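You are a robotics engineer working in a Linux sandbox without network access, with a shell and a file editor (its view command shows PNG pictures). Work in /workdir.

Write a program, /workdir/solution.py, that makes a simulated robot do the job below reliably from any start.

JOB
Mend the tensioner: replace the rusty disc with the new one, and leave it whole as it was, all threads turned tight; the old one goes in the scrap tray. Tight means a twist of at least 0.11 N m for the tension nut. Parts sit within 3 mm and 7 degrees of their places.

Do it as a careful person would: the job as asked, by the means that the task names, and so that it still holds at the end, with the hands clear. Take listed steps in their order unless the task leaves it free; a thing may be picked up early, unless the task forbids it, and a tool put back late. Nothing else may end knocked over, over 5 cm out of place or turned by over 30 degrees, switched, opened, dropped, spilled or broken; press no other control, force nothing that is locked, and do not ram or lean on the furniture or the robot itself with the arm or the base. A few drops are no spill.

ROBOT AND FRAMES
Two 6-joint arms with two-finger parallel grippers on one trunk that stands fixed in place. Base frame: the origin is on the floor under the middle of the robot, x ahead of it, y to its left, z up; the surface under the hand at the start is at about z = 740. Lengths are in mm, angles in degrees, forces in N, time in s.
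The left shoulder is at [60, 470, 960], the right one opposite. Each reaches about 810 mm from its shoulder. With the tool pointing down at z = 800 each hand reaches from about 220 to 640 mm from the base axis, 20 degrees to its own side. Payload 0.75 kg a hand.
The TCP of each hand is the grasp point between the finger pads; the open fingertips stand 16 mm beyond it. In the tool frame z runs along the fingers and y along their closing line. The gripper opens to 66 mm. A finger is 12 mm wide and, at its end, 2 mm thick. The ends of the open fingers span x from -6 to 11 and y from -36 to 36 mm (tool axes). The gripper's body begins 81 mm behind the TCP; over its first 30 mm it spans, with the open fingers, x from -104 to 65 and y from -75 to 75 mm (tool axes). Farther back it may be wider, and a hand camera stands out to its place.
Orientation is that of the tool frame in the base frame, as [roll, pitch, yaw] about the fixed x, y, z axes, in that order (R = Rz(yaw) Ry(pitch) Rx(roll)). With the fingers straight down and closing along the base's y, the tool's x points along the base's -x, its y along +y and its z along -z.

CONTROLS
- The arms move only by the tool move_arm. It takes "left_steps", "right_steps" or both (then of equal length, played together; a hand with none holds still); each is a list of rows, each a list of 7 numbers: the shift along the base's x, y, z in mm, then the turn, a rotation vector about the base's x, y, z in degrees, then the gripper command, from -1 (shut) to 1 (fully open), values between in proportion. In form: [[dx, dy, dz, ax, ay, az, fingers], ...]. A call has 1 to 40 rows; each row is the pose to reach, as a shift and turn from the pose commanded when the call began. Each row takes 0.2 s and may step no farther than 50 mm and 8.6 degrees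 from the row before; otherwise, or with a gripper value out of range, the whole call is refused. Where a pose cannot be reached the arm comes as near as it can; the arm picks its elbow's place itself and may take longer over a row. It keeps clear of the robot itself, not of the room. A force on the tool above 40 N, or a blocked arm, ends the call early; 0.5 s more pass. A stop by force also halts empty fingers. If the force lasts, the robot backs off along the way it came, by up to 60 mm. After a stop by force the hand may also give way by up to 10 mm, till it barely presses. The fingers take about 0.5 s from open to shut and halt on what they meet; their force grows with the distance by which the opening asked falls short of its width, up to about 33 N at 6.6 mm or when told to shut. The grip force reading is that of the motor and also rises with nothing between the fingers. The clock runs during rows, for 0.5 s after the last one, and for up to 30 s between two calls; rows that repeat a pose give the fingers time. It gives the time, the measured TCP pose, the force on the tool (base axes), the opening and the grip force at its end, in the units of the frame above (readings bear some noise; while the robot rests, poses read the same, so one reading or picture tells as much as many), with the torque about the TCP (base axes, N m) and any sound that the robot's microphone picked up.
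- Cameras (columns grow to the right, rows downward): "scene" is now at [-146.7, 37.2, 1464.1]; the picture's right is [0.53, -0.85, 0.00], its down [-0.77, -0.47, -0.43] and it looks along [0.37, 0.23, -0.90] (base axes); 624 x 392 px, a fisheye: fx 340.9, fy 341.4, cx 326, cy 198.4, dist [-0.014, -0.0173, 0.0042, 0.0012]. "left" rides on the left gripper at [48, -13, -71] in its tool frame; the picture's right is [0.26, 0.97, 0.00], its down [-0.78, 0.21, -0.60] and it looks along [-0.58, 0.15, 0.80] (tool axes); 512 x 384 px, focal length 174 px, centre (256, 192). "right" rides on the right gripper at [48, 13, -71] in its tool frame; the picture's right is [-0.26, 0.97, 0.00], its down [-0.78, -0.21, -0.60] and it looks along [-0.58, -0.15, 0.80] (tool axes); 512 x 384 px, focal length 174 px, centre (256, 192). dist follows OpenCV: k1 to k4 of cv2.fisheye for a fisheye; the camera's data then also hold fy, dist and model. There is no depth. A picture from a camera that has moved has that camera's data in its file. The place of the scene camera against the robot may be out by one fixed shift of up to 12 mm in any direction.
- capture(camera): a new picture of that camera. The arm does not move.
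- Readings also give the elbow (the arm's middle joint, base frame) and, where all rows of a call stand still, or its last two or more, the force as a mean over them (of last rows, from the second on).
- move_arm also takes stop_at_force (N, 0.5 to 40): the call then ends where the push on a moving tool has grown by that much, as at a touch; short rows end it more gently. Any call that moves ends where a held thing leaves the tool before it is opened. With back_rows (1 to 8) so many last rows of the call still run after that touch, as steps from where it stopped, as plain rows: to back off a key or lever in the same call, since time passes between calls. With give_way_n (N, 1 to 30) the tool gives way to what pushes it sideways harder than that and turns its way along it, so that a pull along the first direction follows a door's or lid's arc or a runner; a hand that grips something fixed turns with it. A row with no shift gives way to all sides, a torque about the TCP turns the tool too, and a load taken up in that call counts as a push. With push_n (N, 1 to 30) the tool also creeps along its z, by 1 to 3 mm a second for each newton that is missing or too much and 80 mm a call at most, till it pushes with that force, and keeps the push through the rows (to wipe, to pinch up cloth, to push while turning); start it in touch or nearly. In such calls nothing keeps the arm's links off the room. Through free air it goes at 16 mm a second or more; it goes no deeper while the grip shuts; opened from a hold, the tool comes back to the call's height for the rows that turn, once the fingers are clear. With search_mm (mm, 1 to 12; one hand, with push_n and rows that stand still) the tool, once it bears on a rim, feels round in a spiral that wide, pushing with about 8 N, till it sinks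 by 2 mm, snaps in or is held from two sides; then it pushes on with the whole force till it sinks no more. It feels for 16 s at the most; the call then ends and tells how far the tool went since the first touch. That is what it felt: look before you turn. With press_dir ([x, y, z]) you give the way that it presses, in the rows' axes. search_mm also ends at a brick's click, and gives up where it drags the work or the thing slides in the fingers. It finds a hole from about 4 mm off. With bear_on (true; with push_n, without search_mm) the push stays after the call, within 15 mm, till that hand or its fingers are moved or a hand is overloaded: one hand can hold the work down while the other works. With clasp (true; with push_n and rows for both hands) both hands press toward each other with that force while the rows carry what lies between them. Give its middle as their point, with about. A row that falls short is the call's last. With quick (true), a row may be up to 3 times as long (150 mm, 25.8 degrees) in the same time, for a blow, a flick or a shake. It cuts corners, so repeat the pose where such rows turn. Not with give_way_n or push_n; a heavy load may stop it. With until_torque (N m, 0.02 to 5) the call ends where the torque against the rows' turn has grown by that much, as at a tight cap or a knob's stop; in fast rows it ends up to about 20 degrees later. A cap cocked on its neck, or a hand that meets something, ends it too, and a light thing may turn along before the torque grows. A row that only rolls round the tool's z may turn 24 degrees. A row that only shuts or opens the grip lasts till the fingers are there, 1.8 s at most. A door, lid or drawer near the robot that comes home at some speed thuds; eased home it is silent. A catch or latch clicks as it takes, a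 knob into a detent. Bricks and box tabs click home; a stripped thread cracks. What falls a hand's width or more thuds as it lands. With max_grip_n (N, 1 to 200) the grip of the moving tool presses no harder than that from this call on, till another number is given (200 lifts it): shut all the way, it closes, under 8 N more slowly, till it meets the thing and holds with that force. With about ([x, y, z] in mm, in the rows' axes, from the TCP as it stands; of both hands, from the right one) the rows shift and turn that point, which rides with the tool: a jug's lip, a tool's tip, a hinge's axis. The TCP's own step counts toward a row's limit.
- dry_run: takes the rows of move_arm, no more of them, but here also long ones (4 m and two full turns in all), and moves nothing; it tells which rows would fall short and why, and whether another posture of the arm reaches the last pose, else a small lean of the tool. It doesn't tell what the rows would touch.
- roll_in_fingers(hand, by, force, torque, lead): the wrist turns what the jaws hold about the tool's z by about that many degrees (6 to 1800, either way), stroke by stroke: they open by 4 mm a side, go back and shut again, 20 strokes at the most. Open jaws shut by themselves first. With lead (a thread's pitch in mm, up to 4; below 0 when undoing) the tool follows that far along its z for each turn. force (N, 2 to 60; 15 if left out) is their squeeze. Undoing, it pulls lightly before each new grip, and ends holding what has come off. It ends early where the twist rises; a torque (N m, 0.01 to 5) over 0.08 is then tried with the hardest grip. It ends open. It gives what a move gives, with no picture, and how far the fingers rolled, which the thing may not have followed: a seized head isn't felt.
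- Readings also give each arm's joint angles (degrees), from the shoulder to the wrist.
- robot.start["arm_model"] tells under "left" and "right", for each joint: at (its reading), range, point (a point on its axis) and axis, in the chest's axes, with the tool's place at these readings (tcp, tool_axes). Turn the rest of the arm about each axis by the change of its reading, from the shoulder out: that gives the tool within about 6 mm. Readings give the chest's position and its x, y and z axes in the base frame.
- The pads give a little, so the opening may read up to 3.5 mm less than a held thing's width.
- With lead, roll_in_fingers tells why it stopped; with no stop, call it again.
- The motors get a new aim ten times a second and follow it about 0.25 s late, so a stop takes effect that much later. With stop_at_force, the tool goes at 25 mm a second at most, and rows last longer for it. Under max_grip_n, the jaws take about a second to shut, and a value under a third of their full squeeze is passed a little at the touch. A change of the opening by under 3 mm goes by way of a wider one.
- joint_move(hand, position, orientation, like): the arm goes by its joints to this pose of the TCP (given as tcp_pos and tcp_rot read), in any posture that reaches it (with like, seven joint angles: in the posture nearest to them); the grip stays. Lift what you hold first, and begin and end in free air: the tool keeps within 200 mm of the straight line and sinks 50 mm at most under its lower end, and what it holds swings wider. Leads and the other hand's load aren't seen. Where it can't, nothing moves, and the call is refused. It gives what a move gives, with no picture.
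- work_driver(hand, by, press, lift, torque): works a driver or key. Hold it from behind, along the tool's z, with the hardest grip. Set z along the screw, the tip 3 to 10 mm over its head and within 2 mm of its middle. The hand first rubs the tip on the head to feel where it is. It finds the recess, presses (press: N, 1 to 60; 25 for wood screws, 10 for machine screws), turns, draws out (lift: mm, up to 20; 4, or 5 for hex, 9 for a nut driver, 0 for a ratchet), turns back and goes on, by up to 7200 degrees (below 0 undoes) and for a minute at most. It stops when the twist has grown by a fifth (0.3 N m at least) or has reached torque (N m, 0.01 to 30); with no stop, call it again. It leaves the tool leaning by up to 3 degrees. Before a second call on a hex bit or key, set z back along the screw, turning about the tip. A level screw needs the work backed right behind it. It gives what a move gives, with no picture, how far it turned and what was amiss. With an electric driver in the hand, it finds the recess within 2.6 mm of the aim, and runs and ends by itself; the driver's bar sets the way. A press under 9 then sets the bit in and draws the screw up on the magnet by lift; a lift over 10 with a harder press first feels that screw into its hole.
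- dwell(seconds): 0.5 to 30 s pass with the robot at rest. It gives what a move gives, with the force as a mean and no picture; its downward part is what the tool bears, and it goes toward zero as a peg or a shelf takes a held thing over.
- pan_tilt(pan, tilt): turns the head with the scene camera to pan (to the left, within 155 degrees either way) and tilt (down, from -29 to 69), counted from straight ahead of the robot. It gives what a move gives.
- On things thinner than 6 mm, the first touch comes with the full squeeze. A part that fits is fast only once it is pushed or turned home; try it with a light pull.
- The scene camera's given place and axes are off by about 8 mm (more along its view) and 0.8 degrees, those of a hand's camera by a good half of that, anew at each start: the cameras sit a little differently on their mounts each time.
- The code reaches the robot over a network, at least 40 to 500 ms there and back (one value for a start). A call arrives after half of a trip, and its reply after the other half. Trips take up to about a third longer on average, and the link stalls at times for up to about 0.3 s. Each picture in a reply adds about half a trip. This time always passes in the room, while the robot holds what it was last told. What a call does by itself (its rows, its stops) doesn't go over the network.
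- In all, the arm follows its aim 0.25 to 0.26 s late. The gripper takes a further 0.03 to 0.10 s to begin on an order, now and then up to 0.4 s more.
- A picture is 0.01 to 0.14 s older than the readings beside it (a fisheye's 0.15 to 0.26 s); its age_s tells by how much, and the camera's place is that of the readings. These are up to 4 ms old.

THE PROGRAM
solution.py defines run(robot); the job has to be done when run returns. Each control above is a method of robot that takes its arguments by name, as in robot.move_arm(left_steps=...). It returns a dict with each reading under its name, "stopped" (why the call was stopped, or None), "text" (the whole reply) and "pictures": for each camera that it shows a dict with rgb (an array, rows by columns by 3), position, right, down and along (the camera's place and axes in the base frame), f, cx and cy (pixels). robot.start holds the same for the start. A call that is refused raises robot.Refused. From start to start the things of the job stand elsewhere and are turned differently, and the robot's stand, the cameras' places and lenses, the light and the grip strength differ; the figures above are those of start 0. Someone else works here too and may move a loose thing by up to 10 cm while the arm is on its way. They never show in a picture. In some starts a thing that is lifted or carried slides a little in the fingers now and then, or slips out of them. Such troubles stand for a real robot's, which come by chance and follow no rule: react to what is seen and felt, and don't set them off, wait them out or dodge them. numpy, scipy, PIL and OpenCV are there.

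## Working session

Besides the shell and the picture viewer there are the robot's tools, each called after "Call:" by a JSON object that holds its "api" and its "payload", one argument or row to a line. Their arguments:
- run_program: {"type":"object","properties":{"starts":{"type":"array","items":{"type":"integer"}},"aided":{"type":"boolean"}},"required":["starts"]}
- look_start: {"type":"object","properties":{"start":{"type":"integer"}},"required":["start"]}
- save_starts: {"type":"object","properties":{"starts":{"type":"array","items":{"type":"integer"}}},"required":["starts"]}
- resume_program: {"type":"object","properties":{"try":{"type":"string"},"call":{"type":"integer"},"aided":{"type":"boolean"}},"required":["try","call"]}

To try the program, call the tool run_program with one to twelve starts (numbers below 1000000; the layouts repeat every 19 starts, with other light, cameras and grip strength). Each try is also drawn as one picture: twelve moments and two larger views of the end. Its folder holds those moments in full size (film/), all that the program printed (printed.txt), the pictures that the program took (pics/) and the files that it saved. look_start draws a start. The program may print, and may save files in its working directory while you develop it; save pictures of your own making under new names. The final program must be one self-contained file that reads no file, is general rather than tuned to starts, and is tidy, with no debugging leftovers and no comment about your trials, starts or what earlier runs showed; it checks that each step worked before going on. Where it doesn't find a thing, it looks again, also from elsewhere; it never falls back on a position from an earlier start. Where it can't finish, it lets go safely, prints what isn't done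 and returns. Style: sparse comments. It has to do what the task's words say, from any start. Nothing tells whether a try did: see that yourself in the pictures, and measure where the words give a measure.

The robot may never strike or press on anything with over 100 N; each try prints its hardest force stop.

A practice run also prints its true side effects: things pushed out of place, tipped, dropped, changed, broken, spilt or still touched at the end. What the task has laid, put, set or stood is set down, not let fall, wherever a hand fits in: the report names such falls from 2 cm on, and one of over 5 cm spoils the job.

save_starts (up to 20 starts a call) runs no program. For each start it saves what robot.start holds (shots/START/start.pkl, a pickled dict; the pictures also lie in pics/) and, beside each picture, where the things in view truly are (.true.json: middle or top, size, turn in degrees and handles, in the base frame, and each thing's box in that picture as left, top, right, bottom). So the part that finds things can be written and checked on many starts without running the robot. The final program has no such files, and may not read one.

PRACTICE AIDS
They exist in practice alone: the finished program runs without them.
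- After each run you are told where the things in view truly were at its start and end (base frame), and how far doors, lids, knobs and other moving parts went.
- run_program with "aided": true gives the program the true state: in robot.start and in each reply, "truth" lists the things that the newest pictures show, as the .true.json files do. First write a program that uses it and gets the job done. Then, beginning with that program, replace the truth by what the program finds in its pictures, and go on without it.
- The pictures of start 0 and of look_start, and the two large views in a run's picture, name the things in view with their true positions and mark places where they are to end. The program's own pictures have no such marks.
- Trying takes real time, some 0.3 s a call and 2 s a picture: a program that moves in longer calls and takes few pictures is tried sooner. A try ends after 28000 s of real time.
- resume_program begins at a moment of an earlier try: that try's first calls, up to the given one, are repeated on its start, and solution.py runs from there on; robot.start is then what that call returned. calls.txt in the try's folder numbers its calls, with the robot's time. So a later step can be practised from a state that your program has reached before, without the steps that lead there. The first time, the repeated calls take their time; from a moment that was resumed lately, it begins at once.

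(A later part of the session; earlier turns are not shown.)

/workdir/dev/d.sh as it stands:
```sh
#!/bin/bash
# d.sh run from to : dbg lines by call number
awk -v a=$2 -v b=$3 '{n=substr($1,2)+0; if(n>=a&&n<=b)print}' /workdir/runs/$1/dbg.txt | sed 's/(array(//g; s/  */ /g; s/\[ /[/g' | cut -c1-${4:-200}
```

```bash
cd /workdir && cat src/10_base.py src/40_arm.py
```

```text
"""Mend the thread tensioner: strip the post, scrap the rusty disc, rebuild with the new one.

Positions are in the kit frame (mm): origin on the floor under the post, x toward the
board's nearer long edge, z up. The hand cameras tie each arm to that frame.
"""
from contextlib import suppress
from dataclasses import dataclass, field
from functools import partial

import cv2
import numpy as np
from scipy.spatial.transform import Rotation

TABLE, BOARD, PLATE, POST_TOP = 740.0, 748.0, 782.3, 841.0
BOARD_LO, BOARD_HI = (-130.0, -190.0, TABLE), (70.0, 190.0, BOARD)
PLATE_LO, PLATE_HI = (-29.95, -44.95, 768.0), (29.95, 44.95, PLATE)
BOARD_BOX, PLATE_BOX = (BOARD_LO, BOARD_HI, 0.5, (36, 68)), (PLATE_LO, PLATE_HI, 1.55, (16, 24))
TRAY_FLOOR, TRAY_RIM = 752.0, 770.0
TRAY_BOX = ((-45.0, -55.0, BOARD), (45.0, 55.0, TRAY_RIM), 1.0, (16, 20))
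BOARD_TINT = np.array([0.72, 1.0, 1.2])
ZONE = ((-230, -300), (180, 300))
OPEN, TIP = 66.0, 16.3
UP = np.array([0.0, 0.0, 1.0])
JOINTS = [0, 1, 3, 4, 5, 6]


class Trouble(Exception):
    """A step that could not be done."""


class Slip(Exception):
    """A part is not where it was thought to be."""


def rot(vector):
    return cv2.Rodrigues(np.radians(np.array(vector, float)))[0]


def rotvec(matrix):
    return Rotation.from_matrix(matrix).as_rotvec(degrees=True)


def from_rpy(angles):
    return Rotation.from_euler("xyz", angles, degrees=True).as_matrix()


def from_axes(axes):
    u, _, v = np.linalg.svd(np.array(axes, float).T)
    return u @ v


def down(heading, lean=0.0):
    """Fingers down, the hand camera looking toward this heading, the tips leaning that way."""
    return rot([0, 0, heading]) @ np.diag([-1.0, 1.0, -1.0]) @ rot([0, -lean, 0])


def norm(v):
    return np.linalg.norm(v, axis=-1)


def unit(v):
    return v / (norm(v)[..., None] + 1e-12)


def angle_between(a, b):
    return np.degrees(np.arccos(np.clip(a @ b, -1, 1)))


def robust_fit(residuals, x, prior, information, scale, sigma, rounds=4):
    """Gauss-Newton with Cauchy weights and a Gaussian prior; gives x and its information."""
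    x = np.array(x, float)
    for _ in range(rounds):
        r = residuals(x)
        jac = np.array([(residuals(x + 0.01 * e) - r) / 0.01 for e in np.eye(len(x))]).T
        weighted = jac.T / (1 + (r / scale) ** 2) / sigma ** 2
        total = weighted @ jac + information
        x -= np.linalg.solve(total, weighted @ r + information @ (x - prior))
    return x, total


class Chain:
    """Kinematics of one arm in the base frame; angles in degrees."""

    def __init__(self, model, chest):
        self.zero = np.array(model["at"])[JOINTS]
        self.ranges = np.array(model["range"])[JOINTS]
        self.points = np.array(model["point"])[JOINTS] + chest
        self.axes = unit(np.array(model["axis"])[JOINTS])
        self.tool = (np.array(model["tcp"]) + chest, from_axes(model["tool_axes"]))
        self.shoulder = self.points[1]
        self.span = norm(self.points[2] - self.points[1]) + norm(self.points[4] - self.points[2])
        self.hand = norm(self.tool[0] - self.points[4])

    def forward(self, q, jacobian=False):
        turn, shift, axes, points = np.eye(3), np.zeros(3), [], []
        for axis, point, angle in zip(self.axes, self.points, q - self.zero):
            axes.append(turn @ axis)
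            points.append(turn @ point + shift)
            step = rot(axis * angle)
            turn, shift = turn @ step, shift + turn @ (point - step @ point)
        pose = (turn @ self.tool[0] + shift, turn @ self.tool[1])
        if not jacobian:
            return pose
        return pose, np.vstack([np.radians(np.cross(axes, pose[0] - points)).T, np.array(axes).T])

    def inverse(self, pose, q):
        q = np.array(q, float)
        for _ in range(60):
            (place, axes), jac = self.forward(q, True)
            error = np.r_[pose[0] - place, rotvec(pose[1] @ axes.T)]
            if np.abs(error).max() < 2e-3:
                break
            step = np.linalg.solve(jac.T @ jac + 1e-3 * np.eye(6), jac.T @ error)
            q += step * min(1, 8 / np.abs(step).max())
            q[2] = max(q[2], 16.0)
        return q

    def blend(self, q, pose):
        """Joint angles made finer by the pose reading."""
        (place, axes), jac = self.forward(q, True)
        weighted = jac.T * np.array([0.3, 0.3, 0.3, 0.7, 0.7, 0.7])
        error = np.r_[pose[0] - place, rotvec(pose[1] @ axes.T)]
        return q + np.linalg.solve(weighted @ jac + np.eye(6), weighted @ error)


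class Arm:
    """One arm, moved by its joints with allowance for their sag and friction."""

    def __init__(self, robot, side):
        self.robot, self.side = robot, side
        self.sign = 1 if side == "left" else -1
        self.chain = Chain(robot.start["arm_model"][side], np.round(robot.start["chest position"]))
        self.spin = np.sign(self.chain.axes[5] @ self.chain.tool[1][:, 2])
        self.kit = (np.zeros(3), np.eye(3))
        self.error = np.zeros(12)  # joint offsets, a shift of the whole arm, the block's x, y and yaw
        self.doubt = np.diag(np.array([1.5, 0.6, 0.6, 3, 2.5, 3, 12, 12, 3, 1, 1, 1]) ** 2.0)
        self.trim = np.zeros((2, 6))
        self.cast = np.ones(3)
        self.opening = OPEN
        self.command = self.looked_from = None
        self.read(robot.start)
        place, axes = self.chain.forward(self.q)
        view = View(robot.start["pictures"][side])
        self.given_mount = (axes.T @ (view.pose[0] - place), axes.T @ view.pose[1])
        self.mount = fit_mount(view, self.given_mount)

    def read(self, reply):
        self.reply = reply
        pose = (np.array(reply[self.side + "_tcp_pos"]), from_rpy(reply[self.side + "_tcp_rot"]))
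        self.q = self.chain.blend(np.array(reply[self.side + "_joint angles"])[JOINTS], pose)
        self.gap = reply[self.side + "_finger_gap"]

    def twist(self):
        """The torque that resists a clockwise turn of the tool, with the joint's friction."""
        return -from_rpy(self.reply[self.side + "_tcp_rot"])[:, 2] @ self.reply[self.side + "_moment"]

    def pose(self, q=None, error=None):
        """The tool's true pose in the kit frame."""
        error = self.error if error is None else error
        place, axes = self.chain.forward((self.q if q is None else q) + error[:6])
        return (place + error[6:9] - self.kit[0]) @ self.kit[1], self.kit[1].T @ axes

    def where(self, point):
        place, axes = self.pose()
        return place + axes @ point

    def shoulder(self):
        return (self.chain.shoulder + self.error[6:9] - self.kit[0]) @ self.kit[1]

    def distance(self, spot):
        """Level distance from the shoulder to a spot."""
        return norm(np.asarray(spot)[..., :2] - self.shoulder()[:2])

    def heading(self, spot):
        way = spot[:2] - self.shoulder()[:2]
        return np.degrees(np.arctan2(way[1], way[0]))

    def within_reach(self, target, axes, point, elbow):
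        """These tool axes, leaning outward as far as it takes to keep the elbow bent."""
        way = target - self.shoulder()
        outward = np.cross(unit(way * [1, 1, 0]), UP)
        limit = self.chain.span * np.cos(np.radians(elbow - 11.3) / 2)
        hand = axes @ (point + self.chain.hand * UP)
        if norm(way - hand) < limit:
            return axes
        lean = 0
        for step in 32 / 2 ** np.arange(10):
            lean += step * (norm(way - rot(outward * (lean + step)) @ hand) > limit)
        return rot(outward * lean) @ axes

    def joints_for(self, target, axes, point, near):
        """Joint readings that put a point of the tool at the target."""
        axes = self.kit[1] @ self.within_reach(target, axes, point, np.interp(target[2], (860, 930), (38, 45)))
        place = self.kit[0] + self.kit[1] @ target - self.error[6:9] - axes @ point
        return self.chain.inverse((place, axes), near + self.error[:6]) - self.error[:6]

    def reaches(self, target, axes, point):
        q = self.joints_for(target, axes, point, self.q * [1, 1, 1, 0, 1, 0])
        return q[2] > 35 and (q > self.chain.ranges[:, 0] + 3).all() and (q < self.chain.ranges[:, 1] - 3).all()

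    def lag(self, q, way):
        """Reading less command of each joint when it slides that way (0: at ease)."""
        lever = norm((self.chain.forward(q)[0] - self.chain.shoulder)[:2])
        sag = np.array([0, 0.003 * lever, 0.35, 0, 0, 0])
        friction = np.array([0.13, 0.0023 * lever, 0.45, 0.15, 0.22, 0.13])
        sag += self.trim.mean(0)
        friction += (self.trim[0] - self.trim[1]) / 2
        return sag - way * friction

    def jump(self, pose):
        """Go to a base-frame pose by the joints, which also fixes what is commanded."""
        angles = Rotation.from_matrix(pose[1]).as_euler("xyz", degrees=True)
        self.read(self.robot.joint_move(hand=self.side, position=pose[0].tolist(), orientation=angles.tolist(),
                                        like=np.insert(self.q, 2, 0.0).tolist()))
        self.command = None if self.reply["stopped"] else pose

    def send(self, commands, openings=None, **options):
        """Play joint commands as rows; False if the call was cut short."""
        if self.command is None:
            self.resume()
        rows = []
        for i, q in enumerate(commands):
            pose = self.chain.forward(q)
            opening = self.opening if openings is None else openings[i]
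            rows.append(np.r_[pose[0] - self.command[0], rotvec(pose[1] @ self.command[1].T),
                              np.clip(2 * opening / OPEN - 1, -1, 1)])
        lead = 1 + int(max(norm(rows[0][:3]) / 45, norm(rows[0][3:6]) / 8))
        rows = [np.r_[rows[0][:6] * i / lead, rows[0][6]] for i in range(1, lead)] + rows
        self.read(self.robot.move_arm(**{self.side + "_steps": np.array(rows).tolist()}, **options))
        self.opening = opening
        self.command = None if self.reply["stopped"] or "out of reach" in self.reply["text"] else pose
        return self.command is not None

    def resume(self):
        for _ in range(3):
            self.jump(self.chain.forward(self.q - self.lag(self.q, 0)))
            if self.command is not None:
                return
        raise Trouble(f"the {self.side} arm is blocked")

    def follow(self, path, learn=True):
        """Take the joints through a list of readings and leave them at ease."""
        path = np.vstack([self.q, path])
        steps = np.diff(path, axis=0)
        busy = np.abs(path - path[0]).max(0) > [0.02, 0.04, 0.1, 0.05, 0.05, 0.2]
        ways = np.sign(steps) * busy
        commands = [path[0] - self.lag(path[0], 0.8 * ways[0])]
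        commands += [q - self.lag(q, way) for q, way in zip(path[1:], ways)]
        commands += [commands[-1], path[-1] - self.lag(path[-1], 0)]
        if not all(self.send(commands[i:i + 36]) for i in range(0, len(commands), 36)):
            return False
        if learn:
            slid = (path[-1] - path[max(0, len(path) - 5)]) * ways[-1] > 0.25
            miss = np.clip(self.q - path[-1], -0.4, 0.4)
            self.trim[(ways[-1] > 0).astype(int), range(6)] += 0.35 * miss * slid
            self.trim = np.clip(self.trim, -0.8, 0.8)
        return True

    def line(self, q, target, axes, point, stride):
        """Joint readings along a straight line from the posture q, the wrist staying in its range."""
        place, start = self.pose(q)
        place = place + start @ point
        swung = rot(np.degrees(np.cross(start[:, 2], axes[:, 2]))) @ start
        spin = rotvec(swung.T @ axes)[2]
        sweep = (self.heading(target) - self.heading(place) + 180) % 360 - 180
        spin -= 360 * round((self.spin * q[5] + spin + sweep) / 360)
        swing = rotvec(axes @ (start @ rot(spin * UP)).T)
        count = int(max(1, np.ceil(norm(target - place) / stride), np.ceil((norm(swing) + abs(spin)) / 6)))
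        path = []
        for share in np.arange(1, count + 1) / count:
            turned = rot(share * swing) @ start @ rot(share * spin * UP)
            q = self.joints_for(place + share * (target - place), turned, point, q)
            path.append(q)
        return path

    def move(self, target, axes, point, stride=20.0, learn=True):
        """Carry a point of the tool along a straight line to the target."""
        return self.follow(self.line(self.q, target, axes, point, stride), learn)

    def nudge(self, target, point, level_only, extra):
        """A small correction of position by the joints that do it most cleanly.

        A joint that sticks is owed an extra push, which is given back for the next nudge.
        """
        error = target - self.where(point)
        joints = [0, 4] if level_only else [0, 4, 1]
        jac = np.zeros((3, 6))
        for j in joints:
            place, axes = self.pose(self.q + 0.1 * np.eye(6)[j])
            jac[:, j] = (place + axes @ point - self.where(point)) / 0.1
        before, step = self.q, np.zeros(6)
        step[joints] = np.linalg.solve(jac[:len(joints), joints], error[:len(joints)])
        extra = extra * (extra * step > 0)
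        self.follow([before + np.clip(step + extra, -1.5, 1.5)], learn=False)
        return np.clip(extra + 0.5 * step, -0.25, 0.25) * ((self.q - before) * step < 0.25 * step ** 2)

    def settle(self, target, axes, point, across, along):
        """Move there and correct until the point is within these level and upright bounds, which slowly widen."""
        for allowed in (1.5, 4.5, 4.5):
            if norm(target - self.where(point)) > 4 or norm(rotvec(axes @ self.pose()[1].T)) > allowed:
                self.move(target, axes, point)
        extra = 0
        for leeway in np.linspace(1, 2, 16):
            error = (target - self.where(point)) / leeway
            if norm(error[:2]) < across and abs(error[2]) < along:
                return True
            if self.q[2] < 36:
                self.move(target, axes, point)
            else:
                extra = self.nudge(target, point, abs(error[2]) < 0.8 * along, extra)
        return False

    def fingers(self, opening, rows=2, **options):
        self.send([self.q - self.lag(self.q, 0)] * rows, [opening] * rows, **options)

    def roll(self, by, opening, stride=23.0, **options):
        """Set the fingers, then turn the last joint alone; positive is anticlockwise from above."""
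        count = int(np.ceil(abs(by) / stride))
        spin = -self.spin * np.eye(6)[5]
        rest = self.q - self.lag(self.q, 0)
        commands = [rest] * (1 if opening == self.opening else 3 if opening else 5)
        commands += [rest + spin * by * (i + 1) / count for i in range(count)]
        before = self.q
        self.send(commands, [opening] * len(commands), **options)
        return (self.q - before) @ spin

    def look(self):
        """A hand picture in the kit frame; its edges correct the arm's calibration."""
        view = View(self.robot.capture(camera=self.side)["pictures"][self.side])
        view.balance(self.cast)
        self.mount = self.mount or fit_mount(view, self.given_mount)
        if self.mount is None:
            return None
        if self.looked_from is None:
            starts = [np.r_[np.zeros(6), x, y, 0, self.error[9:]] for x in (0, -20, 20) for y in (0, -20, 20)]
            fits = [self.match(view, start, (24, 16, 10, 6, 3, 2)) for start in starts]
        else:
            way = 3 + np.abs(self.q - self.looked_from)[:5].sum() + 0.05 * abs(self.q - self.looked_from)[5]
            self.doubt += np.diag(np.repeat([0, 0.01 * way, 0.03 * way, 1.5], 3) ** 2)
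            fits = [self.match(view, self.error, reaches) for reaches in ((10, 6, 3, 2), (18, 10, 6, 3, 2))]
        agreeing, on_plate, error, doubt = max(fits, key=lambda fit: fit[0] + 6 * (fit is fits[0]))
        if agreeing >= (85 if self.looked_from is None else 20):
            self.error, self.doubt, self.looked_from = error, doubt, self.q
        if self.looked_from is None:
            return None
        view.pose, view.tool, view.shows_plate = self.eye(self.error), self.pose(), on_plate >= 15
        for finger in finger_points(self.gap, (0, 60)).reshape(2, -1, 3):
            view.hide(view.tool[0] + finger @ view.tool[1].T)
        cast = colour_cast(view)
        view.balance(cast)
        self.cast *= cast
        return view

    def eye(self, error):
        place, axes = self.pose(error=error)
        return place + axes @ self.mount[0], axes @ self.mount[1]

    def match(self, view, error, reaches):
        def misfit(error):
            eye = self.eye(error)
            return np.r_[view.misfit(*board, eye), view.misfit(*plate, seen_from(eye, error[9:]))]

        information = np.linalg.inv(self.doubt)
        for reach in reaches:
            board = box_edges(view, self.eye(error), reach, BOARD_BOX, board_edge)
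            plate = box_edges(view, seen_from(self.eye(error), error[9:]), reach, PLATE_BOX, plate_edge)
            error, total = robust_fit(misfit, error, self.error, information, reach / 5, 0.4 + reach / 8, 3)
        agree = np.abs(misfit(error)) < 0.5
        return agree.sum(), agree[len(board[0]):] @ norm(plate[2]), error, np.linalg.inv(total)

    def post(self, height):
        return np.r_[self.error[9:11], height]
```

```bash
cd /workdir && cat src/50_job.py
```

```text
def hand_points(gap):
    """Samples of the fingers, the gripper's body and the camera in the tool frame."""
    body = [(x, y, -81) for x in np.linspace(-104, 65, 13) for y in np.linspace(-75, 75, 12)]
    camera = [(x, y, -55) for x in np.linspace(35, 85, 5) for y in np.linspace(-40, 40, 7)]
    fingers = finger_points(gap, (0, 8, 16, 26, 38, 50, 62, 74, 86, 96)).reshape(-1, 2, 2, 3)
    return np.vstack([fingers.reshape(-1, 3), fingers.mean(1).reshape(-1, 3), body, camera])


def level_gaps(points, things):
    """Level distance of points from things given as rows of x, y, yaw, half sizes, rounding, top."""
    way = (points[:, None, :2] - things[:, :2]) @ [1, 1j] * np.exp(-1j * np.radians(things[:, 2]))
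    out = np.abs(np.stack([way.real, way.imag], -1)) - things[:, 3:5]
    return norm(np.maximum(out, 0)) + np.minimum(out.max(-1), 0) - things[:, 5]


def room(points, things):
    level, above = level_gaps(points, things), points[:, 2:] - things[:, 6]
    return np.where((level > 0) & (above > 0), np.hypot(level, above), np.maximum(level, above)).min()


class Job:
    SLIDING_GRIP, LIGHT_GRIP, FIRM_GRIP, FULL_GRIP = 8, 11, 24, 200
    TIGHT, TWIST_NOISE = 0.125, 0.03
    FREE_RUN = 1750  # degrees that the nut surely turns between its seat and the thread's end
    MOST_SHIFT = 28

    def __init__(self, robot):
        self.robot = robot
        self.arms = [Arm(robot, side) for side in ("left", "right")]
        disc = (17, 10, 803, np.array([3, 0, 12.8]), (17.2, -1.8, 4.4), (3.3, 5.6))
        self.rusty = Part("rusty disc", *disc, ("rust",), 22)
        self.disc = Part("new disc", *disc, ("grey",), 22, on_post=False)
        self.cup = Part("spring cup", 13, 11, 813.8, np.array([3, 0, 13.3]), (13, -4, 6.8), (3.2, 4.5),
                        ("green",), 15)
        self.spring = Part("tension spring", 8.5, 18, 826, np.array([3.2, 0, 14.3]), (8.1, -7, 8.9), (6.9, 9.1),
                           ("grey", "blue"), 12)
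        self.nut = Part("tension nut", 16, 16, 843, np.array([0.7, 0, 7.5]), (15.8, -1, 8.1), (3.2, 9.1),
                        ("grey",), 7)
        self.parts = [self.rusty, self.disc, self.cup, self.spring, self.nut]
        self.arm = self.worker = self.wanted = self.tray = None
        self.held = self.held_point = self.held_axis = self.held_view = None
        self.upright = self.lean = self.square = None
        self.wound, self.drag, self.twist = 0, [0.06], None

    # Room to move

    def things(self, skip=()):
        """What the hand must keep clear of; the robot's platform and the post come first."""
        arm = self.worker
        x, y, yaw = arm.error[9:]
        platform = (arm.error[6:9] - arm.kit[0]) @ arm.kit[1]
        things = [(*platform[:2], -rotvec(arm.kit[1])[2], 183, 900, 0, 820), (x, y, 0, 0, 0, 7, POST_TOP),
                  (x, y, yaw, 40, 55, 0, 768), (x, y, yaw, 30, 45, 0, PLATE), (x, y, yaw, 12, 38, 0, 792)]
        if self.tray is not None and "tray" not in skip:
            x, y, yaw = self.tray
            for a, b in ((43.5, 0), (-43.5, 0), (0, 53.5), (0, -53.5)):
                wall = rot(yaw * UP) @ [a, b, 0]
                things.append((x + wall[0], y + wall[1], yaw, 45 - abs(a), 55 - abs(b), 0, TRAY_RIM))
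        for part in self.parts:
            if part is self.held or part in skip:
                continue
            if part.on_post:
                things.append((*arm.error[9:], 0, 0, part.radius, part.seat + part.height / 2))
            elif part.place is not None:
                things.append((*part.place[:2], 0, 0, 0, part.radius + 1, part.place[2] + part.depth(part.axis)))
        return np.array(things)

    def stance(self, arm, target, point, gap, penalty, skip=()):
        """The best tool axes for working at a target, with their cost."""
        points, things, options = hand_points(gap) - point, self.things(skip), []
        for turn in range(-130, 131, 10):
            for lean in (self.lean, -36, -28, -20, -10, 10, 20, 28, 36):
                axes = arm.within_reach(target + 20 * UP, down(arm.heading(target) + turn, lean), point, 47)
                placed = target + points @ axes.T
                upper = placed[points[:, 2] < -25]
                free = min(room(placed, things), upper[:, 2].min() - BOARD - 3)
                slant = angle_between(axes[:, 2], -UP)
                cost = (penalty(axes) + 0.01 * abs(turn) + 0.05 * slant + max(0, slant - 36)
                        + 0.15 * max(0, 12 - free) + 3 * max(0, 4 - free) + 0.05 * max(0, placed[:, 0].max() - 200))
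                options.append((cost, axes))
        options.sort(key=lambda option: option[0])
        return next((option for option in options[:60] if arm.reaches(target, option[1], point)),
                    (np.inf, options[0][1]))

    def travel(self, target, axes, point):
        """Go up, across and down to the target, as low as is clear."""
        arm, target = self.arm, np.array(target, float)
        points = hand_points(arm.gap)
        if self.held:
            points = np.vstack([points, self.held_points()])
        things = self.things()
        for _ in range(3):
            place, start = arm.where(point), arm.pose()[1]
            if norm(place - target) < 5 and norm(rotvec(axes @ start.T)) < 8:
                return
            for height in max(place[2], target[2]) + np.arange(0, 150, 10):
                rise = arm.line(arm.q, np.r_[place[:2], height], start, point, 15)
                across = arm.line(rise[-1], np.r_[target[:2], height], axes, point, 22)
                if all(room(at + points @ turned.T, things) > 9 for at, turned in map(arm.pose, across)):
                    break
            arrived = arm.follow(rise + rise[-1:] * 2 + across + across[-1:] * 2
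                                 + arm.line(across[-1], target, axes, point, 15))
            self.check_grip()
            if arrived:
                return
        raise Trouble(f"the {arm.side} arm is blocked")

    def rise(self, height):
        """Raise the fingertips to this height."""
        arm = self.arm
        for _ in range(3):
            tips = arm.where(TIP * UP)
            if tips[2] > height - 3 or arm.move(np.r_[tips[:2], height], arm.pose()[1], TIP * UP, 10, False):
                return

    def use(self, arm):
        """Change hands: the one at work withdraws, the other takes its bearings."""
        if arm is self.arm:
            return
        if self.arm:
            self.rise(930)
            self.withdraw(self.arm)
        self.arm = arm
        if arm and arm.looked_from is None:
            if self.worker:
                arm.error[9:] = self.worker.error[9:]
            for x, y in ((-30, 130), (-60, 170), (0, 90)):
                arm.move(np.array([x, y * arm.sign, 950]), down(-90 * arm.sign), np.zeros(3))
                view = arm.look()
                if view:
                    return self.notice(view)
            raise Trouble(f"the {arm.side} hand's camera does not find the board")

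    def withdraw(self, arm):
        arm.jump((np.array([330.0, 400.0 * arm.sign, 1030.0]), down(-45 * arm.sign)))

    # Looking

    def survey(self):
        for arm in self.arms:
            self.withdraw(arm)
        for pan, tilt in ((0, 55), (12, 50), (-12, 50), (0, 62)):
            self.robot.pan_tilt(pan=pan, tilt=tilt)
            self.robot.dwell(seconds=0.5)
            kit = find_kit(View(self.robot.capture(camera="scene")["pictures"]["scene"]))
            if kit:
                break
        else:
            raise Trouble("the tensioner is not to be seen")
        for arm in self.arms:
            arm.kit = kit
        while (nearer := min(self.arms, key=lambda arm: arm.distance((0, 0)))) is not self.worker:
            self.worker = nearer
            self.use(nearer)
        self.face_post()
        for view in self.lookouts():
            self.notice(view)
            if self.tray is not None and self.disc.place is not None:
                return
        raise Trouble("the scrap tray or the new disc is not to be seen")

    def face_post(self):
        """Choose how the hand stands at the post, and so how parts must sit in it."""
        top = self.worker.post(POST_TOP)
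        self.upright = self.worker.within_reach(top, down(self.worker.heading(top)), TIP * UP, 43)
        self.lean = angle_between(self.upright[:, 2], -UP)
        self.square = UP @ self.upright

    def post_stance(self, axis):
        """Tool axes at the post for a part that sits in the hand along this axis."""
        off = angle_between(axis, self.square)
        turn = unit(np.cross(self.upright @ axis, UP)) * max(0.7 * off, off - 1)
        return self.worker.within_reach(self.worker.post(POST_TOP), rot(turn) @ self.upright, TIP * UP, 41)

    def awry(self, part, axis):
        """By how many degrees a part held along this axis is too slanted to be put on."""
        return max(angle_between(self.post_stance(axis) @ axis, UP) - 6, angle_between(axis, self.square) - part.slant)

    def lookouts(self):
        """Pictures of the board and its surroundings from one place after another."""
        for arm in sorted(self.arms, key=lambda arm: arm is not self.arm):
            self.use(arm)
            for x, y, turn in ((-40, 10, -60), (-60, 120, 0), (-40, -80, -90), (-50, 40, -160), (20, 160, -45)):
                self.travel((x, y * arm.sign, 930), down(turn * arm.sign), np.zeros(3))
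                yield arm.look()

    def notice(self, view):
        """Note the tray and any loose part that this picture shows."""
        tray = find_tray(view, self.tray)
        self.tray = self.tray if tray is None else tray
        loose = [part for part in self.parts if not part.on_post and part is not self.held]
        for part in loose:
            if part.place is not None and self.in_sight(view, part.place) and not self.see(view, part):
                part.place = None
        for part in loose:
            if part.place is None:
                self.see(view, part)

    def unhidden(self, view, points):
        rays = np.vstack([points + share * (view.pose[0] - points) for share in np.arange(0.05, 0.7, 0.03)])
        return room(rays, self.things([part for part in self.parts if not part.on_post] + ["tray"])) > 3

    def in_sight(self, view, place):
        points = place + 22 * ring(UP, 8)
        return (not view.hidden(view.project(points)).any() and self.unhidden(view, points)
                and unit(view.pose[0] - place)[2] > 0.7 and norm(view.pose[0] - place) < 300)

    def see(self, view, part):
        """Fit a loose part where it is thought to be or, if that is not known, anywhere."""
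        if part.place is None:
            others = self.things([part, "tray"])[1:]
            fits = [fit_loose(view, part, spot, False, self.tray) for spot in odd_spots(view, part.radius)
                    if unit(view.pose[0] - spot)[2] > 0.55 and level_gaps(spot[None], others).min() > 0
                    and self.unhidden(view, spot) and sum(norm(spot - decoy) < 20 for decoy in part.decoys) < 2]
        elif not any(fits := [fit_loose(view, part, part.place, True, self.tray)]):
            fits = [fit_loose(view, part, spot, True, self.tray) for spot in part.place + 9 * ring(UP, 5)]
        fits = [fit for fit in fits if fit]
        if fits:
            part.place, part.axis, _ = max(fits, key=lambda fit: fit[2])
            flat = np.ptp(floor(part.place + 0.6 * part.radius * ring(UP, 8), self.tray)) == 0
            if abs(part.axis[2]) > (0.96 if flat else 0.99):
                part.axis = UP * np.sign(part.axis[2])
        return bool(fits)

    def on_post(self, view, part, guesses=()):
        """Whether the picture shows the part on the post; the nut is sought along it or near these places."""
        place, axis, share = self.worker.post(part.seat), UP, 1
        if part is self.nut:
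            guesses = guesses or [(place + rise * UP, 0.7) for rise in (0, 3, 6)]
            fits = [fit_part(view, part, guess, UP, np.diag([slack, slack, 2]), 2.2 * slack, 4 + 2 * slack)
                    for guess, slack in guesses]
            place, axis, share = max(fits, key=lambda fit: fit[2] + 0.08 * (fit is fits[0]))
        part.on_post = share > 0.44 and hue_of(view, place) == part.hues[0]
        if part.on_post:
            part.place, part.axis = place, axis
        return part.on_post

    def over_post(self, height, point):
        """Hover over the post and look; the block is sought anew if it has moved."""
        arm = self.arm
        for _ in range(3):
            self.travel(arm.post(height), self.post_stance(self.held_axis) if self.held else self.upright, point)
            view = self.look_in_hand() if self.held else arm.look()
            if view.shows_plate:
                return view
            self.rise(930)
            arm.error[9:] = find_block(arm.look(), arm.error[9:])
            self.face_post()
        raise Trouble("the tensioner is not to be seen")

    def locate(self, part):
        """Find a part that has gone astray."""
        for _ in range(2):
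            self.use(self.worker)
            if self.on_post(self.over_post(870, TIP * UP), part):
                return
            for view in self.lookouts():
                self.notice(view)
                if part.place is not None:
                    return
            part.decoys.clear()
        raise Trouble(f"the {part.name} is not to be seen")

    # Holding

    def grip(self, part, force=FULL_GRIP):
        arm = self.arm
        place, axes = arm.pose()
        self.held, self.held_view = part, None
        self.held_point, self.held_axis = (part.place - place) @ axes * [1, 0, 1], part.axis @ axes
        arm.fingers(0, 3, max_grip_n=force)
        self.check_grip()

    def held_points(self):
        """Samples of the held part's two faces in the tool frame."""
        return np.vstack([self.held_point + end * self.held.height * self.held_axis
                          + share * self.held.radius * ring(self.held_axis, 12)
                          for end in (-0.5, 0.5) for share in (0.4, 1)])

    def check_grip(self):
        if self.held and not -5 < self.arm.gap - 2 * self.held.radius < 2:
            raise Slip

    def look_in_hand(self):
        """See how the held part sits in the fingers, anew if it has slid."""
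        view, part = self.arm.look(), self.held
        place, axes = view.tool
        expected = place + axes @ (self.held_point * [1, 0, 1])
        hole = view.project(expected + part.hole[1] * axes @ self.held_axis)
        if self.held_view is None or not unmoved(self.held_view, view, hole, int(2 * part.hole[0] + 5)):
            fits = []
            for shift, turn in ((0, 0), (4, 0), (0, 20), (0, -20), (4, 20), (4, -20), (8, 0), (2, 45), (2, -45)):
                fits.append(fit_part(view, part, expected + shift * axes[:, 2],
                                     axes @ rot([0, turn, 0]) @ self.held_axis, axes * [2, 0.4, 2], 4))
                if fits[0][2] > 0.55:
< truncated lines 296-337 >
....place[2] - part.depth(part.axis))
            target = part.place + max(0, 1 + (ground - tips[:, 2]).max()) * UP
            if norm(target - arm.where(part.hold)) < 1.6:
                break
            arm.settle(target, axes, part.hold, 0.8, 1.0)
            if not self.see(arm.look(), part):
                raise Slip
        part.decoys.clear()
        self.grip(part)
        arm.move(target + 25 * UP, axes, part.hold, 6, False)
        self.check_grip()
        self.look_in_hand()

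    def set_down(self, spot, ground, axes):
        arm, part = self.arm, self.held
        target = np.r_[spot[:2], ground + part.depth(axes @ self.held_axis)]
        self.travel(target + 8 * UP, axes, self.held_point)
        for _ in range(3):
            arm.move(target - UP, axes, self.held_point, 2, False)
            self.check_grip()
            if arm.where(self.held_point)[2] < target[2] + 1.5:
                break
        self.release()
        self.rise(target[2] + 30)
        if not self.see(arm.look(), part):
            raise Slip

    def level_stance(self, spot, ground):
        """Cost and tool axes for setting the held part down at a spot, as level as may be."""
        target = np.r_[spot[:2], ground + self.held.height / 2]
        return self.stance(self.arm, target, self.held_point, 2 * self.held.radius + 12,
                           lambda axes: 0.4 * angle_between(axes @ self.held_axis, UP) + 20 * abs(axes[2, 1]))

    def park(self):
        """Set the held part on a free spot of the board that the wanted arm reaches."""
        spots = np.array([(x, y, BOARD) for x in range(-100, 41, 10) for y in range(-160, 161, 10)])
        cost = sum(np.maximum(0, arm.distance(spots) - 580) for arm in (self.arm, self.wanted)) + 0.1 * norm(spots[:, :2])
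        for _ in range(5):
            gaps = level_gaps(spots, self.things())
            crowded = 2 * np.maximum(0, 95 - gaps[:, :2]).sum(1) + 0.1 * np.maximum(0, 50 - gaps.min(1)) ** 2
            spot = spots[(cost + crowded).argmin()]
            axes = self.level_stance(spot, BOARD)[1]
            self.travel(spot + 75 * UP - 15 * axes[:, 0], axes, self.held_point)
            view = self.look_in_hand()
            if is_bare(view, spot, 20, lambda colour: blueness(colour) > 0.11):
                break
            cost += 500 * (norm(spots - spot) < 50)
            self.notice(view)
        self.set_down(spot, BOARD, axes)

    # The tray

    def in_tray(self, part):
        rim = part.place + 0.8 * part.radius * ring(UP, 8)
        return (floor(rim, self.tray) == TRAY_FLOOR).all()

    def scrap(self):
        nearer = min(self.arms, key=lambda arm: arm.distance(self.tray))
        if self.arm.distance(self.tray) > max(680, nearer.distance(self.tray) + 30):
            self.wanted = nearer
            return
        tray = self.tray
        axes = self.level_stance(tray, TRAY_FLOOR)[1]
        self.travel(np.r_[tray[:2], 850], axes, self.held_point)
        view = self.look_in_hand()
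        self.tray = find_tray(view, tray)
        if self.tray is None and is_bare(view, np.r_[tray[:2], TRAY_FLOOR], 36, is_red):
            self.tray = tray
        if self.tray is None:
            self.park()
            for view in self.lookouts():
                self.notice(view)
                if self.tray is not None:
                    return
            raise Trouble("the scrap tray is not to be seen")
        if norm(self.tray - tray) < 10:
            self.set_down(self.tray, TRAY_FLOOR, axes)

    # The post

    def pull_off(self, part):
        self.use(self.worker)
        arm = self.arm
        arm.fingers(2 * part.radius + 12)
        view = self.over_post(max(POST_TOP, part.seat + part.height / 2 + 6) + 16, part.hold)
        if not self.on_post(view, part):
            raise Slip
        if part is self.nut:
            self.unscrew()
        elif arm.settle(part.place, self.upright, part.hold, 0.9, 1.0):
            self.grip(part)
        else:
            return
        for _ in range(8):
            place = arm.where(self.held_point)
            if place[2] > POST_TOP + part.height / 2 + 7:
                part.on_post = False
                self.look_in_hand()
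                if arm.where(self.held_point)[2] > POST_TOP + part.height / 2 + 5:
                    return
            arm.move(arm.post(min(place[2] + 22, POST_TOP + part.height / 2 + 12)), arm.pose()[1],
                     self.held_point, 4, False)
            self.check_grip()
        raise Trouble(f"the {part.name} does not come off")

    def put_on(self):
        """Lower the held part over the post, trying a little to each side if it meets the tip."""
        arm, part = self.arm, self.held
        touch = POST_TOP - 0.7 + part.height / 2
        for offset in np.vstack([np.zeros((2, 3)), 1.3 * ring(UP, 4), 2.4 * ring(UP, 6)]):
            self.over_post(touch + 13, self.held_point)
            if self.awry(part, self.held_axis) > 0:
                part.slant += 2
                break
            axes = self.post_stance(self.held_axis)
            arm.settle(arm.post(touch + 5.5) + offset, axes, self.held_point, 1.5, 2.5)
            arm.settle(arm.post(touch + 3) + offset, axes, self.held_point, 0.45, 1.3)
            for depth in (3.5, 4.5):
                if arm.where(self.held_point)[2] > touch + (1.3 if part is self.nut else -2.5):
                    arm.move(arm.post(touch - depth) + offset, arm.pose()[1], self.held_point, 1.5, False)
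                    self.check_grip()
                *beside, above = arm.where(self.held_point) - arm.post(touch)
                glanced_off = norm(beside) > 2.2 + norm(offset) / 3
                if glanced_off:
                    break
            if part is self.nut:
                if not glanced_off and self.start_thread():
                    return
            elif above < -2.5 and self.slide_down():
                return
            arm.move(arm.where(self.held_point) * [1, 1, 0] + (touch + 13) * UP, axes, self.held_point, 3, False)
            self.check_grip()
            self.held_view = None
        self.park()

    def slide_down(self):
        arm, part = self.arm, self.held
        stalls = 0
        while stalls < 3 and (height := arm.where(self.held_point)[2]) > part.seat + 1.5:
            step = 7 if stalls or height > POST_TOP + part.height / 2 - 8 else 16
            arm.move(arm.post(max(height - step, part.seat - 0.5)), arm.pose()[1], self.held_point, 2.5, False)
            self.check_grip()
            stalls += arm.where(self.held_point)[2] > height - 1
        if arm.where(self.held_point)[2] > POST_TOP + part.height / 2 - 10:
            return False
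        self.release()
        self.rise(POST_TOP + 10)
        part.on_post = self.on_post(arm.look(), part)
        if not part.on_post:
            raise Slip
        return True

    # The nut

    def wind_back(self, turn):
        """Open the fingers and set them round the nut, turned by this much."""
        arm, axes = self.arm, self.upright @ rot(-turn * UP)
        arm.roll(turn + arm.spin * arm.q[5], 2 * self.nut.radius + 12)
        arm.settle(arm.post(self.nut.place[2]), axes, self.nut.hold, 0.8, 2.2)

    def nut_height(self, rise=0.0):
        """How high the nut's underside is, after the fingers that hold it have risen by so much."""
        arm, nut = self.arm, self.nut
        view = arm.look()
        guesses = [(arm.post(nut.place[2]), 0.7), (np.r_[arm.where(nut.hold)[:2], nut.place[2] + rise], 2)]
        if not self.on_post(view, nut, guesses):
            raise Slip
        return nut.place[2] - nut.height / 2

    def draw_near(self):
        """Ease the block a little toward the shoulder, by its nut, if the hand cannot stand upright at it."""
        arm, nut = self.arm, self.nut
        self.face_post()
        place = arm.post(nut.place[2])
        goal = place + unit((arm.shoulder() - place) * [1, 1, 0]) * (2.1 * self.lean + 7)
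        goal[:2] *= min(1, self.MOST_SHIFT / norm(goal[:2]))
        if self.lean < 1.5 or norm(goal - place) < 8 or nut.place[2] > nut.seat + 3:
            return
        axes = arm.within_reach(place, self.upright, nut.hold, 65)
        self.wind_back(0)
        arm.settle(place, axes, nut.hold, 1.2, 2)
        arm.fingers(0, 3, max_grip_n=self.FULL_GRIP)
        for target in (place + 4 * UP, goal + 4 * UP, goal):
            arm.move(target, axes, nut.hold, 2.5, False)
        arm.error[9:11] = arm.where(nut.hold)[:2]
        arm.fingers(2 * nut.radius + 12)
        self.rise(POST_TOP + 20)
        if not self.on_post(self.over_post(POST_TOP + 25, TIP * UP), nut):
            raise Slip
        self.face_post()

    def nut_follows(self):
        """Pull lightly: a free nut comes along, on a caught one the fingers slide."""
        arm, nut = self.arm, self.nut
        arm.fingers(0, max_grip_n=self.SLIDING_GRIP)
        start = arm.where(nut.hold)
        for _ in range(3):
            place, height = arm.where(nut.hold), nut.place[2]
            arm.move(place + 7 * UP, arm.pose()[1], nut.hold, 2, False)
            try:
                if self.nut_height(arm.where(nut.hold)[2] - place[2]) > POST_TOP + 3.5:
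                    return True
            except Slip:
                arm.move(arm.post(start[2]), arm.pose()[1], nut.hold, 2, False)
                raise
            if nut.place[2] < height + 2 and not arm.reply["stopped"]:
                break
        return False

    def unscrew(self):
        arm, nut = self.arm, self.nut
        for stroke in range(30):
            self.draw_near()
            swing = 120 - 8 * min(self.lean, 7)
            self.wind_back(-swing)
            self.wound -= arm.roll(2 * swing, 0, 16, max_grip_n=self.LIGHT_GRIP if stroke else self.FIRM_GRIP)
            if nut.place[2] - nut.height / 2 < POST_TOP - (2.5 if -self.wound > self.FREE_RUN else 0.7):
                self.nut_height()
            elif self.nut_follows():
                return self.grip(nut)
        raise Trouble("the nut does not come undone")

    def start_thread(self):
        arm, nut = self.arm, self.nut
        self.wound = -arm.roll(-150 + 10 * min(self.lean, 7), 0, 10, max_grip_n=self.FIRM_GRIP)
        self.check_grip()
        nut.place = arm.where(self.held_point)
        if self.nut_follows():
            self.grip(nut)
            return False
        self.held, nut.on_post = None, True
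        return True

    def tighten(self, nut):
        """Run the nut down in long strokes, then feel for its seat."""
        arm = self.arm
        for _ in range(30):
            self.draw_near()
            swing = 104 - 7 * min(self.lean, 7)
            self.wind_back(swing)
            if self.wound + 2 * swing < self.FREE_RUN and nut.place[2] > nut.seat + 1.2:
                self.wound -= arm.roll(-2 * swing, 0, 12, max_grip_n=self.LIGHT_GRIP)
                self.drag.append(arm.twist())
            elif twist := self.snug(2 * swing):
                arm.fingers(2 * nut.radius + 12)
                self.rise(POST_TOP + 20)
                if self.nut_height() > nut.seat - nut.height / 2 + 2.5:
                    raise Trouble("the nut jams above its seat")
                self.twist = twist
                return
            self.nut_height()
        raise Trouble("the nut does not come tight")

    def snug(self, most):
        """One stroke in steps, short ones once the nut resists; gives the twist if it is surely enough."""
        arm = self.arm
        arm.fingers(0, 3, max_grip_n=self.FIRM_GRIP)
        command, end, twists = arm.q - arm.lag(arm.q, 0), self.wound + most, []
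        while self.wound < end and len(twists) < 30:
            step = 3 if max(twists[-2:], default=1) > 0.07 else 10
            self.wound += step
            command[5] += step * arm.spin
            if not arm.send([command] * 2) or arm.gap < 2 * self.nut.radius - 5:
                break
            twists.append(arm.twist() - np.median(self.drag))
            for count in range(2, len(twists) + 1):
                if np.mean(twists[-count:]) > self.TIGHT + 3 * self.TWIST_NOISE / np.sqrt(count):
                    return np.mean(twists[-count:])
        return None

    # The whole job

    def bring(self, part, done, when_held, when_on_post):
        """Work on a part until it is as it should be, making up for slips."""
        self.wanted = self.worker
        for _ in range(16):
            try:
                if self.held:
                    if self.arm is self.wanted:
                        when_held()
                    else:
                        self.park()
                elif part.place is None and not part.on_post:
                    self.locate(part)
                elif done(part):
                    return
                elif part.on_post:
                    when_on_post(part)
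                else:
                    self.pick(part)
                    if self.held and part is not self.rusty and self.awry(part, self.held_axis) > 3:
                        self.park()
            except Slip:
                self.held, part.place, part.on_post = None, None, False
                self.arm.fingers(2 * part.radius + 12)
                self.rise(865)
                self.arm.fingers(OPEN)
        raise Trouble(f"the {part.name} keeps going astray")

    def steps(self):
        yield "find the tensioner, the tray and the new disc", self.survey
        for part in (self.nut, self.spring, self.cup):
            yield f"take off the {part.name}", partial(
                self.bring, part, lambda part: not part.on_post and not self.in_tray(part), self.park, self.pull_off)
        yield "put the rusty disc in the tray", partial(
            self.bring, self.rusty, lambda part: not part.on_post and self.in_tray(part), self.scrap, self.pull_off)
        for part in (self.disc, self.cup, self.spring, self.nut):
            yield f"put on the {part.name}", partial(self.bring, part, lambda part: part.on_post, self.put_on, None)
        yield "tighten the nut", partial(self.bring, self.nut, lambda _: self.twist, self.put_on, self.tighten)

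    def finish(self):
        """Put down whatever is held and take the hand clear."""
        if self.held and not self.held.on_post:
            with suppress(Trouble, Slip, self.robot.Refused):
                self.park()
        if self.arm:
            with suppress(Trouble, self.robot.Refused):
                self.arm.fingers(max(self.arm.opening, min(OPEN, self.arm.gap + 12)))
                self.use(None)


def run(robot):
    job = Job(robot)
    steps = list(job.steps())
    try:
        while steps:
            steps[0][1]()
            steps.pop(0)
        print(f"The tensioner is mended, its nut tight at {job.twist:.2f} N m, the rusty disc in the tray.")
    except (Trouble, robot.Refused) as trouble:
        print(f"Stopped: {trouble}. Not done: {'; '.join(name for name, _ in steps)}.")
    job.finish()
```

```bash
cd /workdir && sed -n 290,345p src/50_job.py; cat dev/m.sh dev/build.sh; dev/m.sh 028_start102 120 160 | head -70
```

```text
        if self.held_view is None or not unmoved(self.held_view, view, hole, int(2 * part.hole[0] + 5)):
            fits = []
            for shift, turn in ((0, 0), (4, 0), (0, 20), (0, -20), (4, 20), (4, -20), (8, 0), (2, 45), (2, -45)):
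                fits.append(fit_part(view, part, expected + shift * axes[:, 2],
                                     axes @ rot([0, turn, 0]) @ self.held_axis, axes * [2, 0.4, 2], 4))
                if fits[0][2] > 0.55:
                    break
            middle, axis, share = max(fits, key=lambda fit: fit[2] + 0.15 * (fit is fits[0]))
            if share > 0.35:
                self.held_point, self.held_axis = (middle - place) @ axes, unit(axis @ axes * [1, 0.3, 1])
                self.held_view = view
        view.hide(place + self.held_points() @ axes.T)
        return view

    def release(self):
        """Open the fingers and note where the part was left."""
        arm, part = self.arm, self.held
        part.place, part.axis = arm.where(self.held_point), arm.pose()[1] @ self.held_axis
        self.held = None
        arm.fingers(2 * part.radius + 12)

    def pick(self, part):
        """Lift a loose part, with the wanted arm if that can get at it."""
        gap = 2 * part.radius + 14

        def askew(axes):
            axis = part.axis @ axes
            excess = max(0, self.awry(part, axis) + 3)
            return 40 * abs(axis[1]) + 0.12 * angle_between(axis, self.square) + 0.15 * excess + 4 * (excess > 0)

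        options = [(*self.stance(arm, part.place, part.hold, gap, askew, [part]), arm) for arm in self.arms]
        cost, axes, arm = min(options, key=lambda option: option[0] + 7 * (option[2] is not self.wanted))
        if cost > 70:
            raise Trouble(f"the {part.name} lies out of reach")
        self.use(arm)
        arm.fingers(gap)
        planned = part.place, part.axis
        self.travel(part.place + 32 * UP, axes, part.hold)
        if not self.see(arm.look(), part):
            part.decoys.append(part.place)
            part.place = None
            self.rise(880)
            return self.notice(arm.look())
        if norm(part.place - planned[0]) > 8 or angle_between(part.axis, planned[1]) > 10:
            return
        for _ in range(3):
            tips = part.place + (finger_points(2 * part.radius + 6, [0]) - part.hold) @ axes.T
            ground = np.maximum(floor(tips, self.tray), part.place[2] - part.depth(part.axis))
            target = part.place + max(0, 1 + (ground - tips[:, 2]).max()) * UP
            if norm(target - arm.where(part.hold)) < 1.6:
                break
            arm.settle(target, axes, part.hold, 0.8, 1.0)
            if not self.see(arm.look(), part):
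                raise Slip
        part.decoys.clear()
        self.grip(part)
#!/bin/bash
/workdir/dev/d.sh $1 $2 $3 300 | grep -v -E "None \['stops so far[^,]*, the hardest at 40 N'\]$" | sed 's/dq.*F /F /; s/shift.*tilt/tilt/; s/tension //; s/\. / /g; s/\.,/,/g; s/ [0-9]*s\]/]/' | cut -c1-${4:-140}
#!/bin/bash
cd /workdir
if [ "$1" = final ]; then cat src/*.py > solution.py
else cat src/*.py dev/harness.py "$@" > solution.py
cat >> solution.py <<'X'

_run=run
def run(robot):
    _run(_Log(robot))
X
echo "_RESUME='$RESUME'.split()" >> solution.py
fi
python3 -m py_compile solution.py
[121] mv l 4 tcp [5.5 115 802.9] err [0.4 -0.7 2.7] F [4.7, -4.8, -2.7] g 37.7
[122] look left 57/5.499999999960072 tcp [5.25 115.1 802.82] tilt [0.66 -0.66] gap 37.7 block [-4.79 12.32 2.11] [-5, 12, 795.]), -88.0, 0)
[122] == see spring cup True err [0.6 0.3 -0.4] tilt 0/0 0.96
[122] >> pull_off rusty disc
[124] mv l 15 tcp [-1.3 9.4 878 ] err [1.7 -0.5 8.2] F [-16.9, 24.3, -4.9] g 45.9
[125] look left 180/58.99999999942689 tcp [-2.44 8.23 878.19] tilt [0.63 -0.49] gap 45.9 block [-4.85 11.73 2.33] [-5, 12, 795.]), -88.0, 0)
[125] == on_post rusty disc True err [0.2 -0.3 0 ] tilt 0/0 [-5, 12, 803.]), -88.0, 0) 0.00
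[126] mv l 4 tcp [-3.8 9.7 816.6] err [-0.7 0.4 0.8] F [-12.9, 18.0, -3.8] g 45.9
[128] mv l 6 tcp [-3.7 9.8 839.8] err [-0.1 -0.1 1 ] F [15.0, -22.3, 0.6] g 32.6
[129] mv l 6 tcp [-3.6 10.7 860.9] err [-0 0.8 -0.9] F [16.2, -21.5, 2.7] g 32.6
[130] mv l 3 tcp [-3 9.9 871.4] err [0.5 -0.1 -0.2] F [-5.9, 9.4, -4.3] g 32.6
[131] look left 147/40.999999999634156 tcp [-3.46 10.03 871.38] tilt [0.04 -0.13] gap 32.6 block [-4.87 11.58 2.5 ] [-5, 12, 795.]), -88.0, 
[131] == in_hand rusty disc [2.92 0.07 12.38] off 1.7 err [-1.1 0.4 2 ] tilt 2/0 0.79
[131] >> scrap rusty disc
[131] >> park rusty disc
[132] mv l 15 tcp [-93.3 -102.5 836.4] err [1.1 1.1 -2.2] F [-3.7, 10.0, -4.9] g 32.6
[133] look left 57/3.9999999999571476 tcp [-92.84 -102.25 835.34] tilt [4.79 -11.62] gap 32.6 block [-4.72 11.92 2.29] [-5, 12, 795.]), -88.
[133] == in_hand rusty disc [2.92 0.07 12.38] off 1.7 err [-0.8 -0.1 0.6] tilt 11/13 0.00
[133] >> set_down rusty disc
[134] ! move_arm stopped in row 7 (left hand): the force on the tool passed its limit at 40 N (the readings are from after the stop); the co
[134] mv l 10 tcp [-96.9 -95.3 835.5] err [3 -4.9 59 ] F [-12.7, 32.1, -1.5] g 32.6
[136] mv l 10 tcp [-100.1 -88.8 774.7] err [-0.2 1.6 -1.8] F [-7.4, 17.7, -2.3] g 32.6
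[137] mv l 4 tcp [-99.2 -92.2 769.2] err [0.7 -1.7 1.7] F [0.2, -2.8, -2.9] g 32.6
[139] mv l 4 tcp [-97.3 -91.2 803.2] err [2.3 -0.9 1.4] F [9.2, -22.9, 0.3] g 45.6
[140] look left 52/10.999999999885825 tcp [-97.06 -90.8 802.86] tilt [4.53 -10.52] gap 45.6 block [-4.7 11.95 2.1 ] [-5, 12, 795.]), -88.0, 
[140] == see rusty disc True err [0.1 -1.1 -0.4] tilt 0/0 0.94
[140] >> pick rusty disc
[141] ! move_arm stopped in row 14 (left hand): the force on the tool passed its limit at 40 N (the readings are from after the stop); the c
[141] mv l 15 tcp [-96.8 -90 912.2] err [1 -0.9 -33.2] F [-13.2, 29.8, -4.7] g 45.6
[143] ! move_arm stopped in row 3 (left hand): the force on the tool passed its limit at 40 N (the readings are from after the stop); the co
[143] mv l 4 tcp [-97.1 -89.1 920.1] err [0.1 -0.2 -25.4] F [-14.7, 32.1, -5.9] g 45.6
[145] ! move_arm stopped in row 3 (left hand): the force on the tool passed its limit at 40 N (the readings are from after the stop); the co
[145] mv l 3 tcp [-97.5 -88 931.1] err [-0.1 0.3 -14.4] F [-13.5, 32.6, -6.7] g 45.6
[147] mv r 15 tcp [-28.4 -131.5 950.6] err [1.6 -1.5 0.6] F [-5.3, -6.7, -4.2] g 66.3
[148] look right 222/60.9999999987511 tcp [-7.93 -107.55 955.8 ] tilt [-0.73 -0.28] gap 66.3 block [-4.53 13.86 2.14] [-5, 12, 795.]), -88.0
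[148] == tray [-0.68 -136.27 90.09] [0, -135, 759.]), -90.0, 0)
[150] mv r 25 tcp [-95.8 -91.1 799 ] err [-0.3 0.2 1.6] F [2.5, 6.4, 0.0] g 47.9
[151] look right 69/1.9999999999682356 tcp [-97.87 -90.87 797.85] tilt [0.07 0.07] gap 47.9 block [-4.44 14.06 1.99] [-5, 12, 795.]), -88.0,
[151] == see rusty disc True err [-0.3 -0.1 0.4] tilt 0/0 0.86
[152] mv r 2 tcp [-96.3 -91.1 766.6] err [-0.4 -0.8 0.4] F [-3.0, -5.3, -1.3] g 47.9
[153] mv r 1 tcp [-96.6 -90.4 766.7] err [-0.8 -0.1 0.1] F [-1.8, -5.4, -0.6] g 47.9
[154] look right 59/0.999999999983297 tcp [-96.76 -90.31 766.64] tilt [-0.17 -0.02] gap 47.9 block [-4.44 13.69 1.86] [-5, 12, 795.]), -88.0
[154] == see rusty disc True err [-0.5 -0.2 0.5] tilt 0/0 0.91
[156] mv r 5 tcp [-97 -90.3 790 ] err [-0.8 0.1 -1.3] F [1.1, 1.1, -3.6] g 32.9
[157] look right 85/1.9999999999672138 tcp [-96.69 -90.5 789.99] tilt [-0.28 0.04] gap 32.9 block [-4.4 13.4 1.78] [-5, 12, 795.]), -88.0, 0
[157] == in_hand rusty disc [2.89 -0.05 12.92] off 0.4 err [-1 -0.3 1.1] tilt 1/0 0.82
[157] >> scrap rusty disc
[158] mv r 15 tcp [0.4 -133.5 867.3] err [-1 0.7 4.4] F [-9.2, -7.5, -1.7] g 32.9
[159] look right 93/3.2499999999588334 tcp [1.15 -133.58 867.56] tilt [0.31 0.07] gap 32.9 block [-4.51 13.47 1.86] [-5, 12, 795.]), -88.0, 
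[159] == in_hand rusty disc [2.89 -0.05 12.92] off 0.4 err [-0.8 0.4 1.6] tilt 0/0 0.00
[159] >> set_down rusty disc
[160] mv r 12 tcp [-0.7 -133.6 777.3] err [-1.8 0.4 -0.7] F [-8.8, -7.5, -0.7] g 32.9
```

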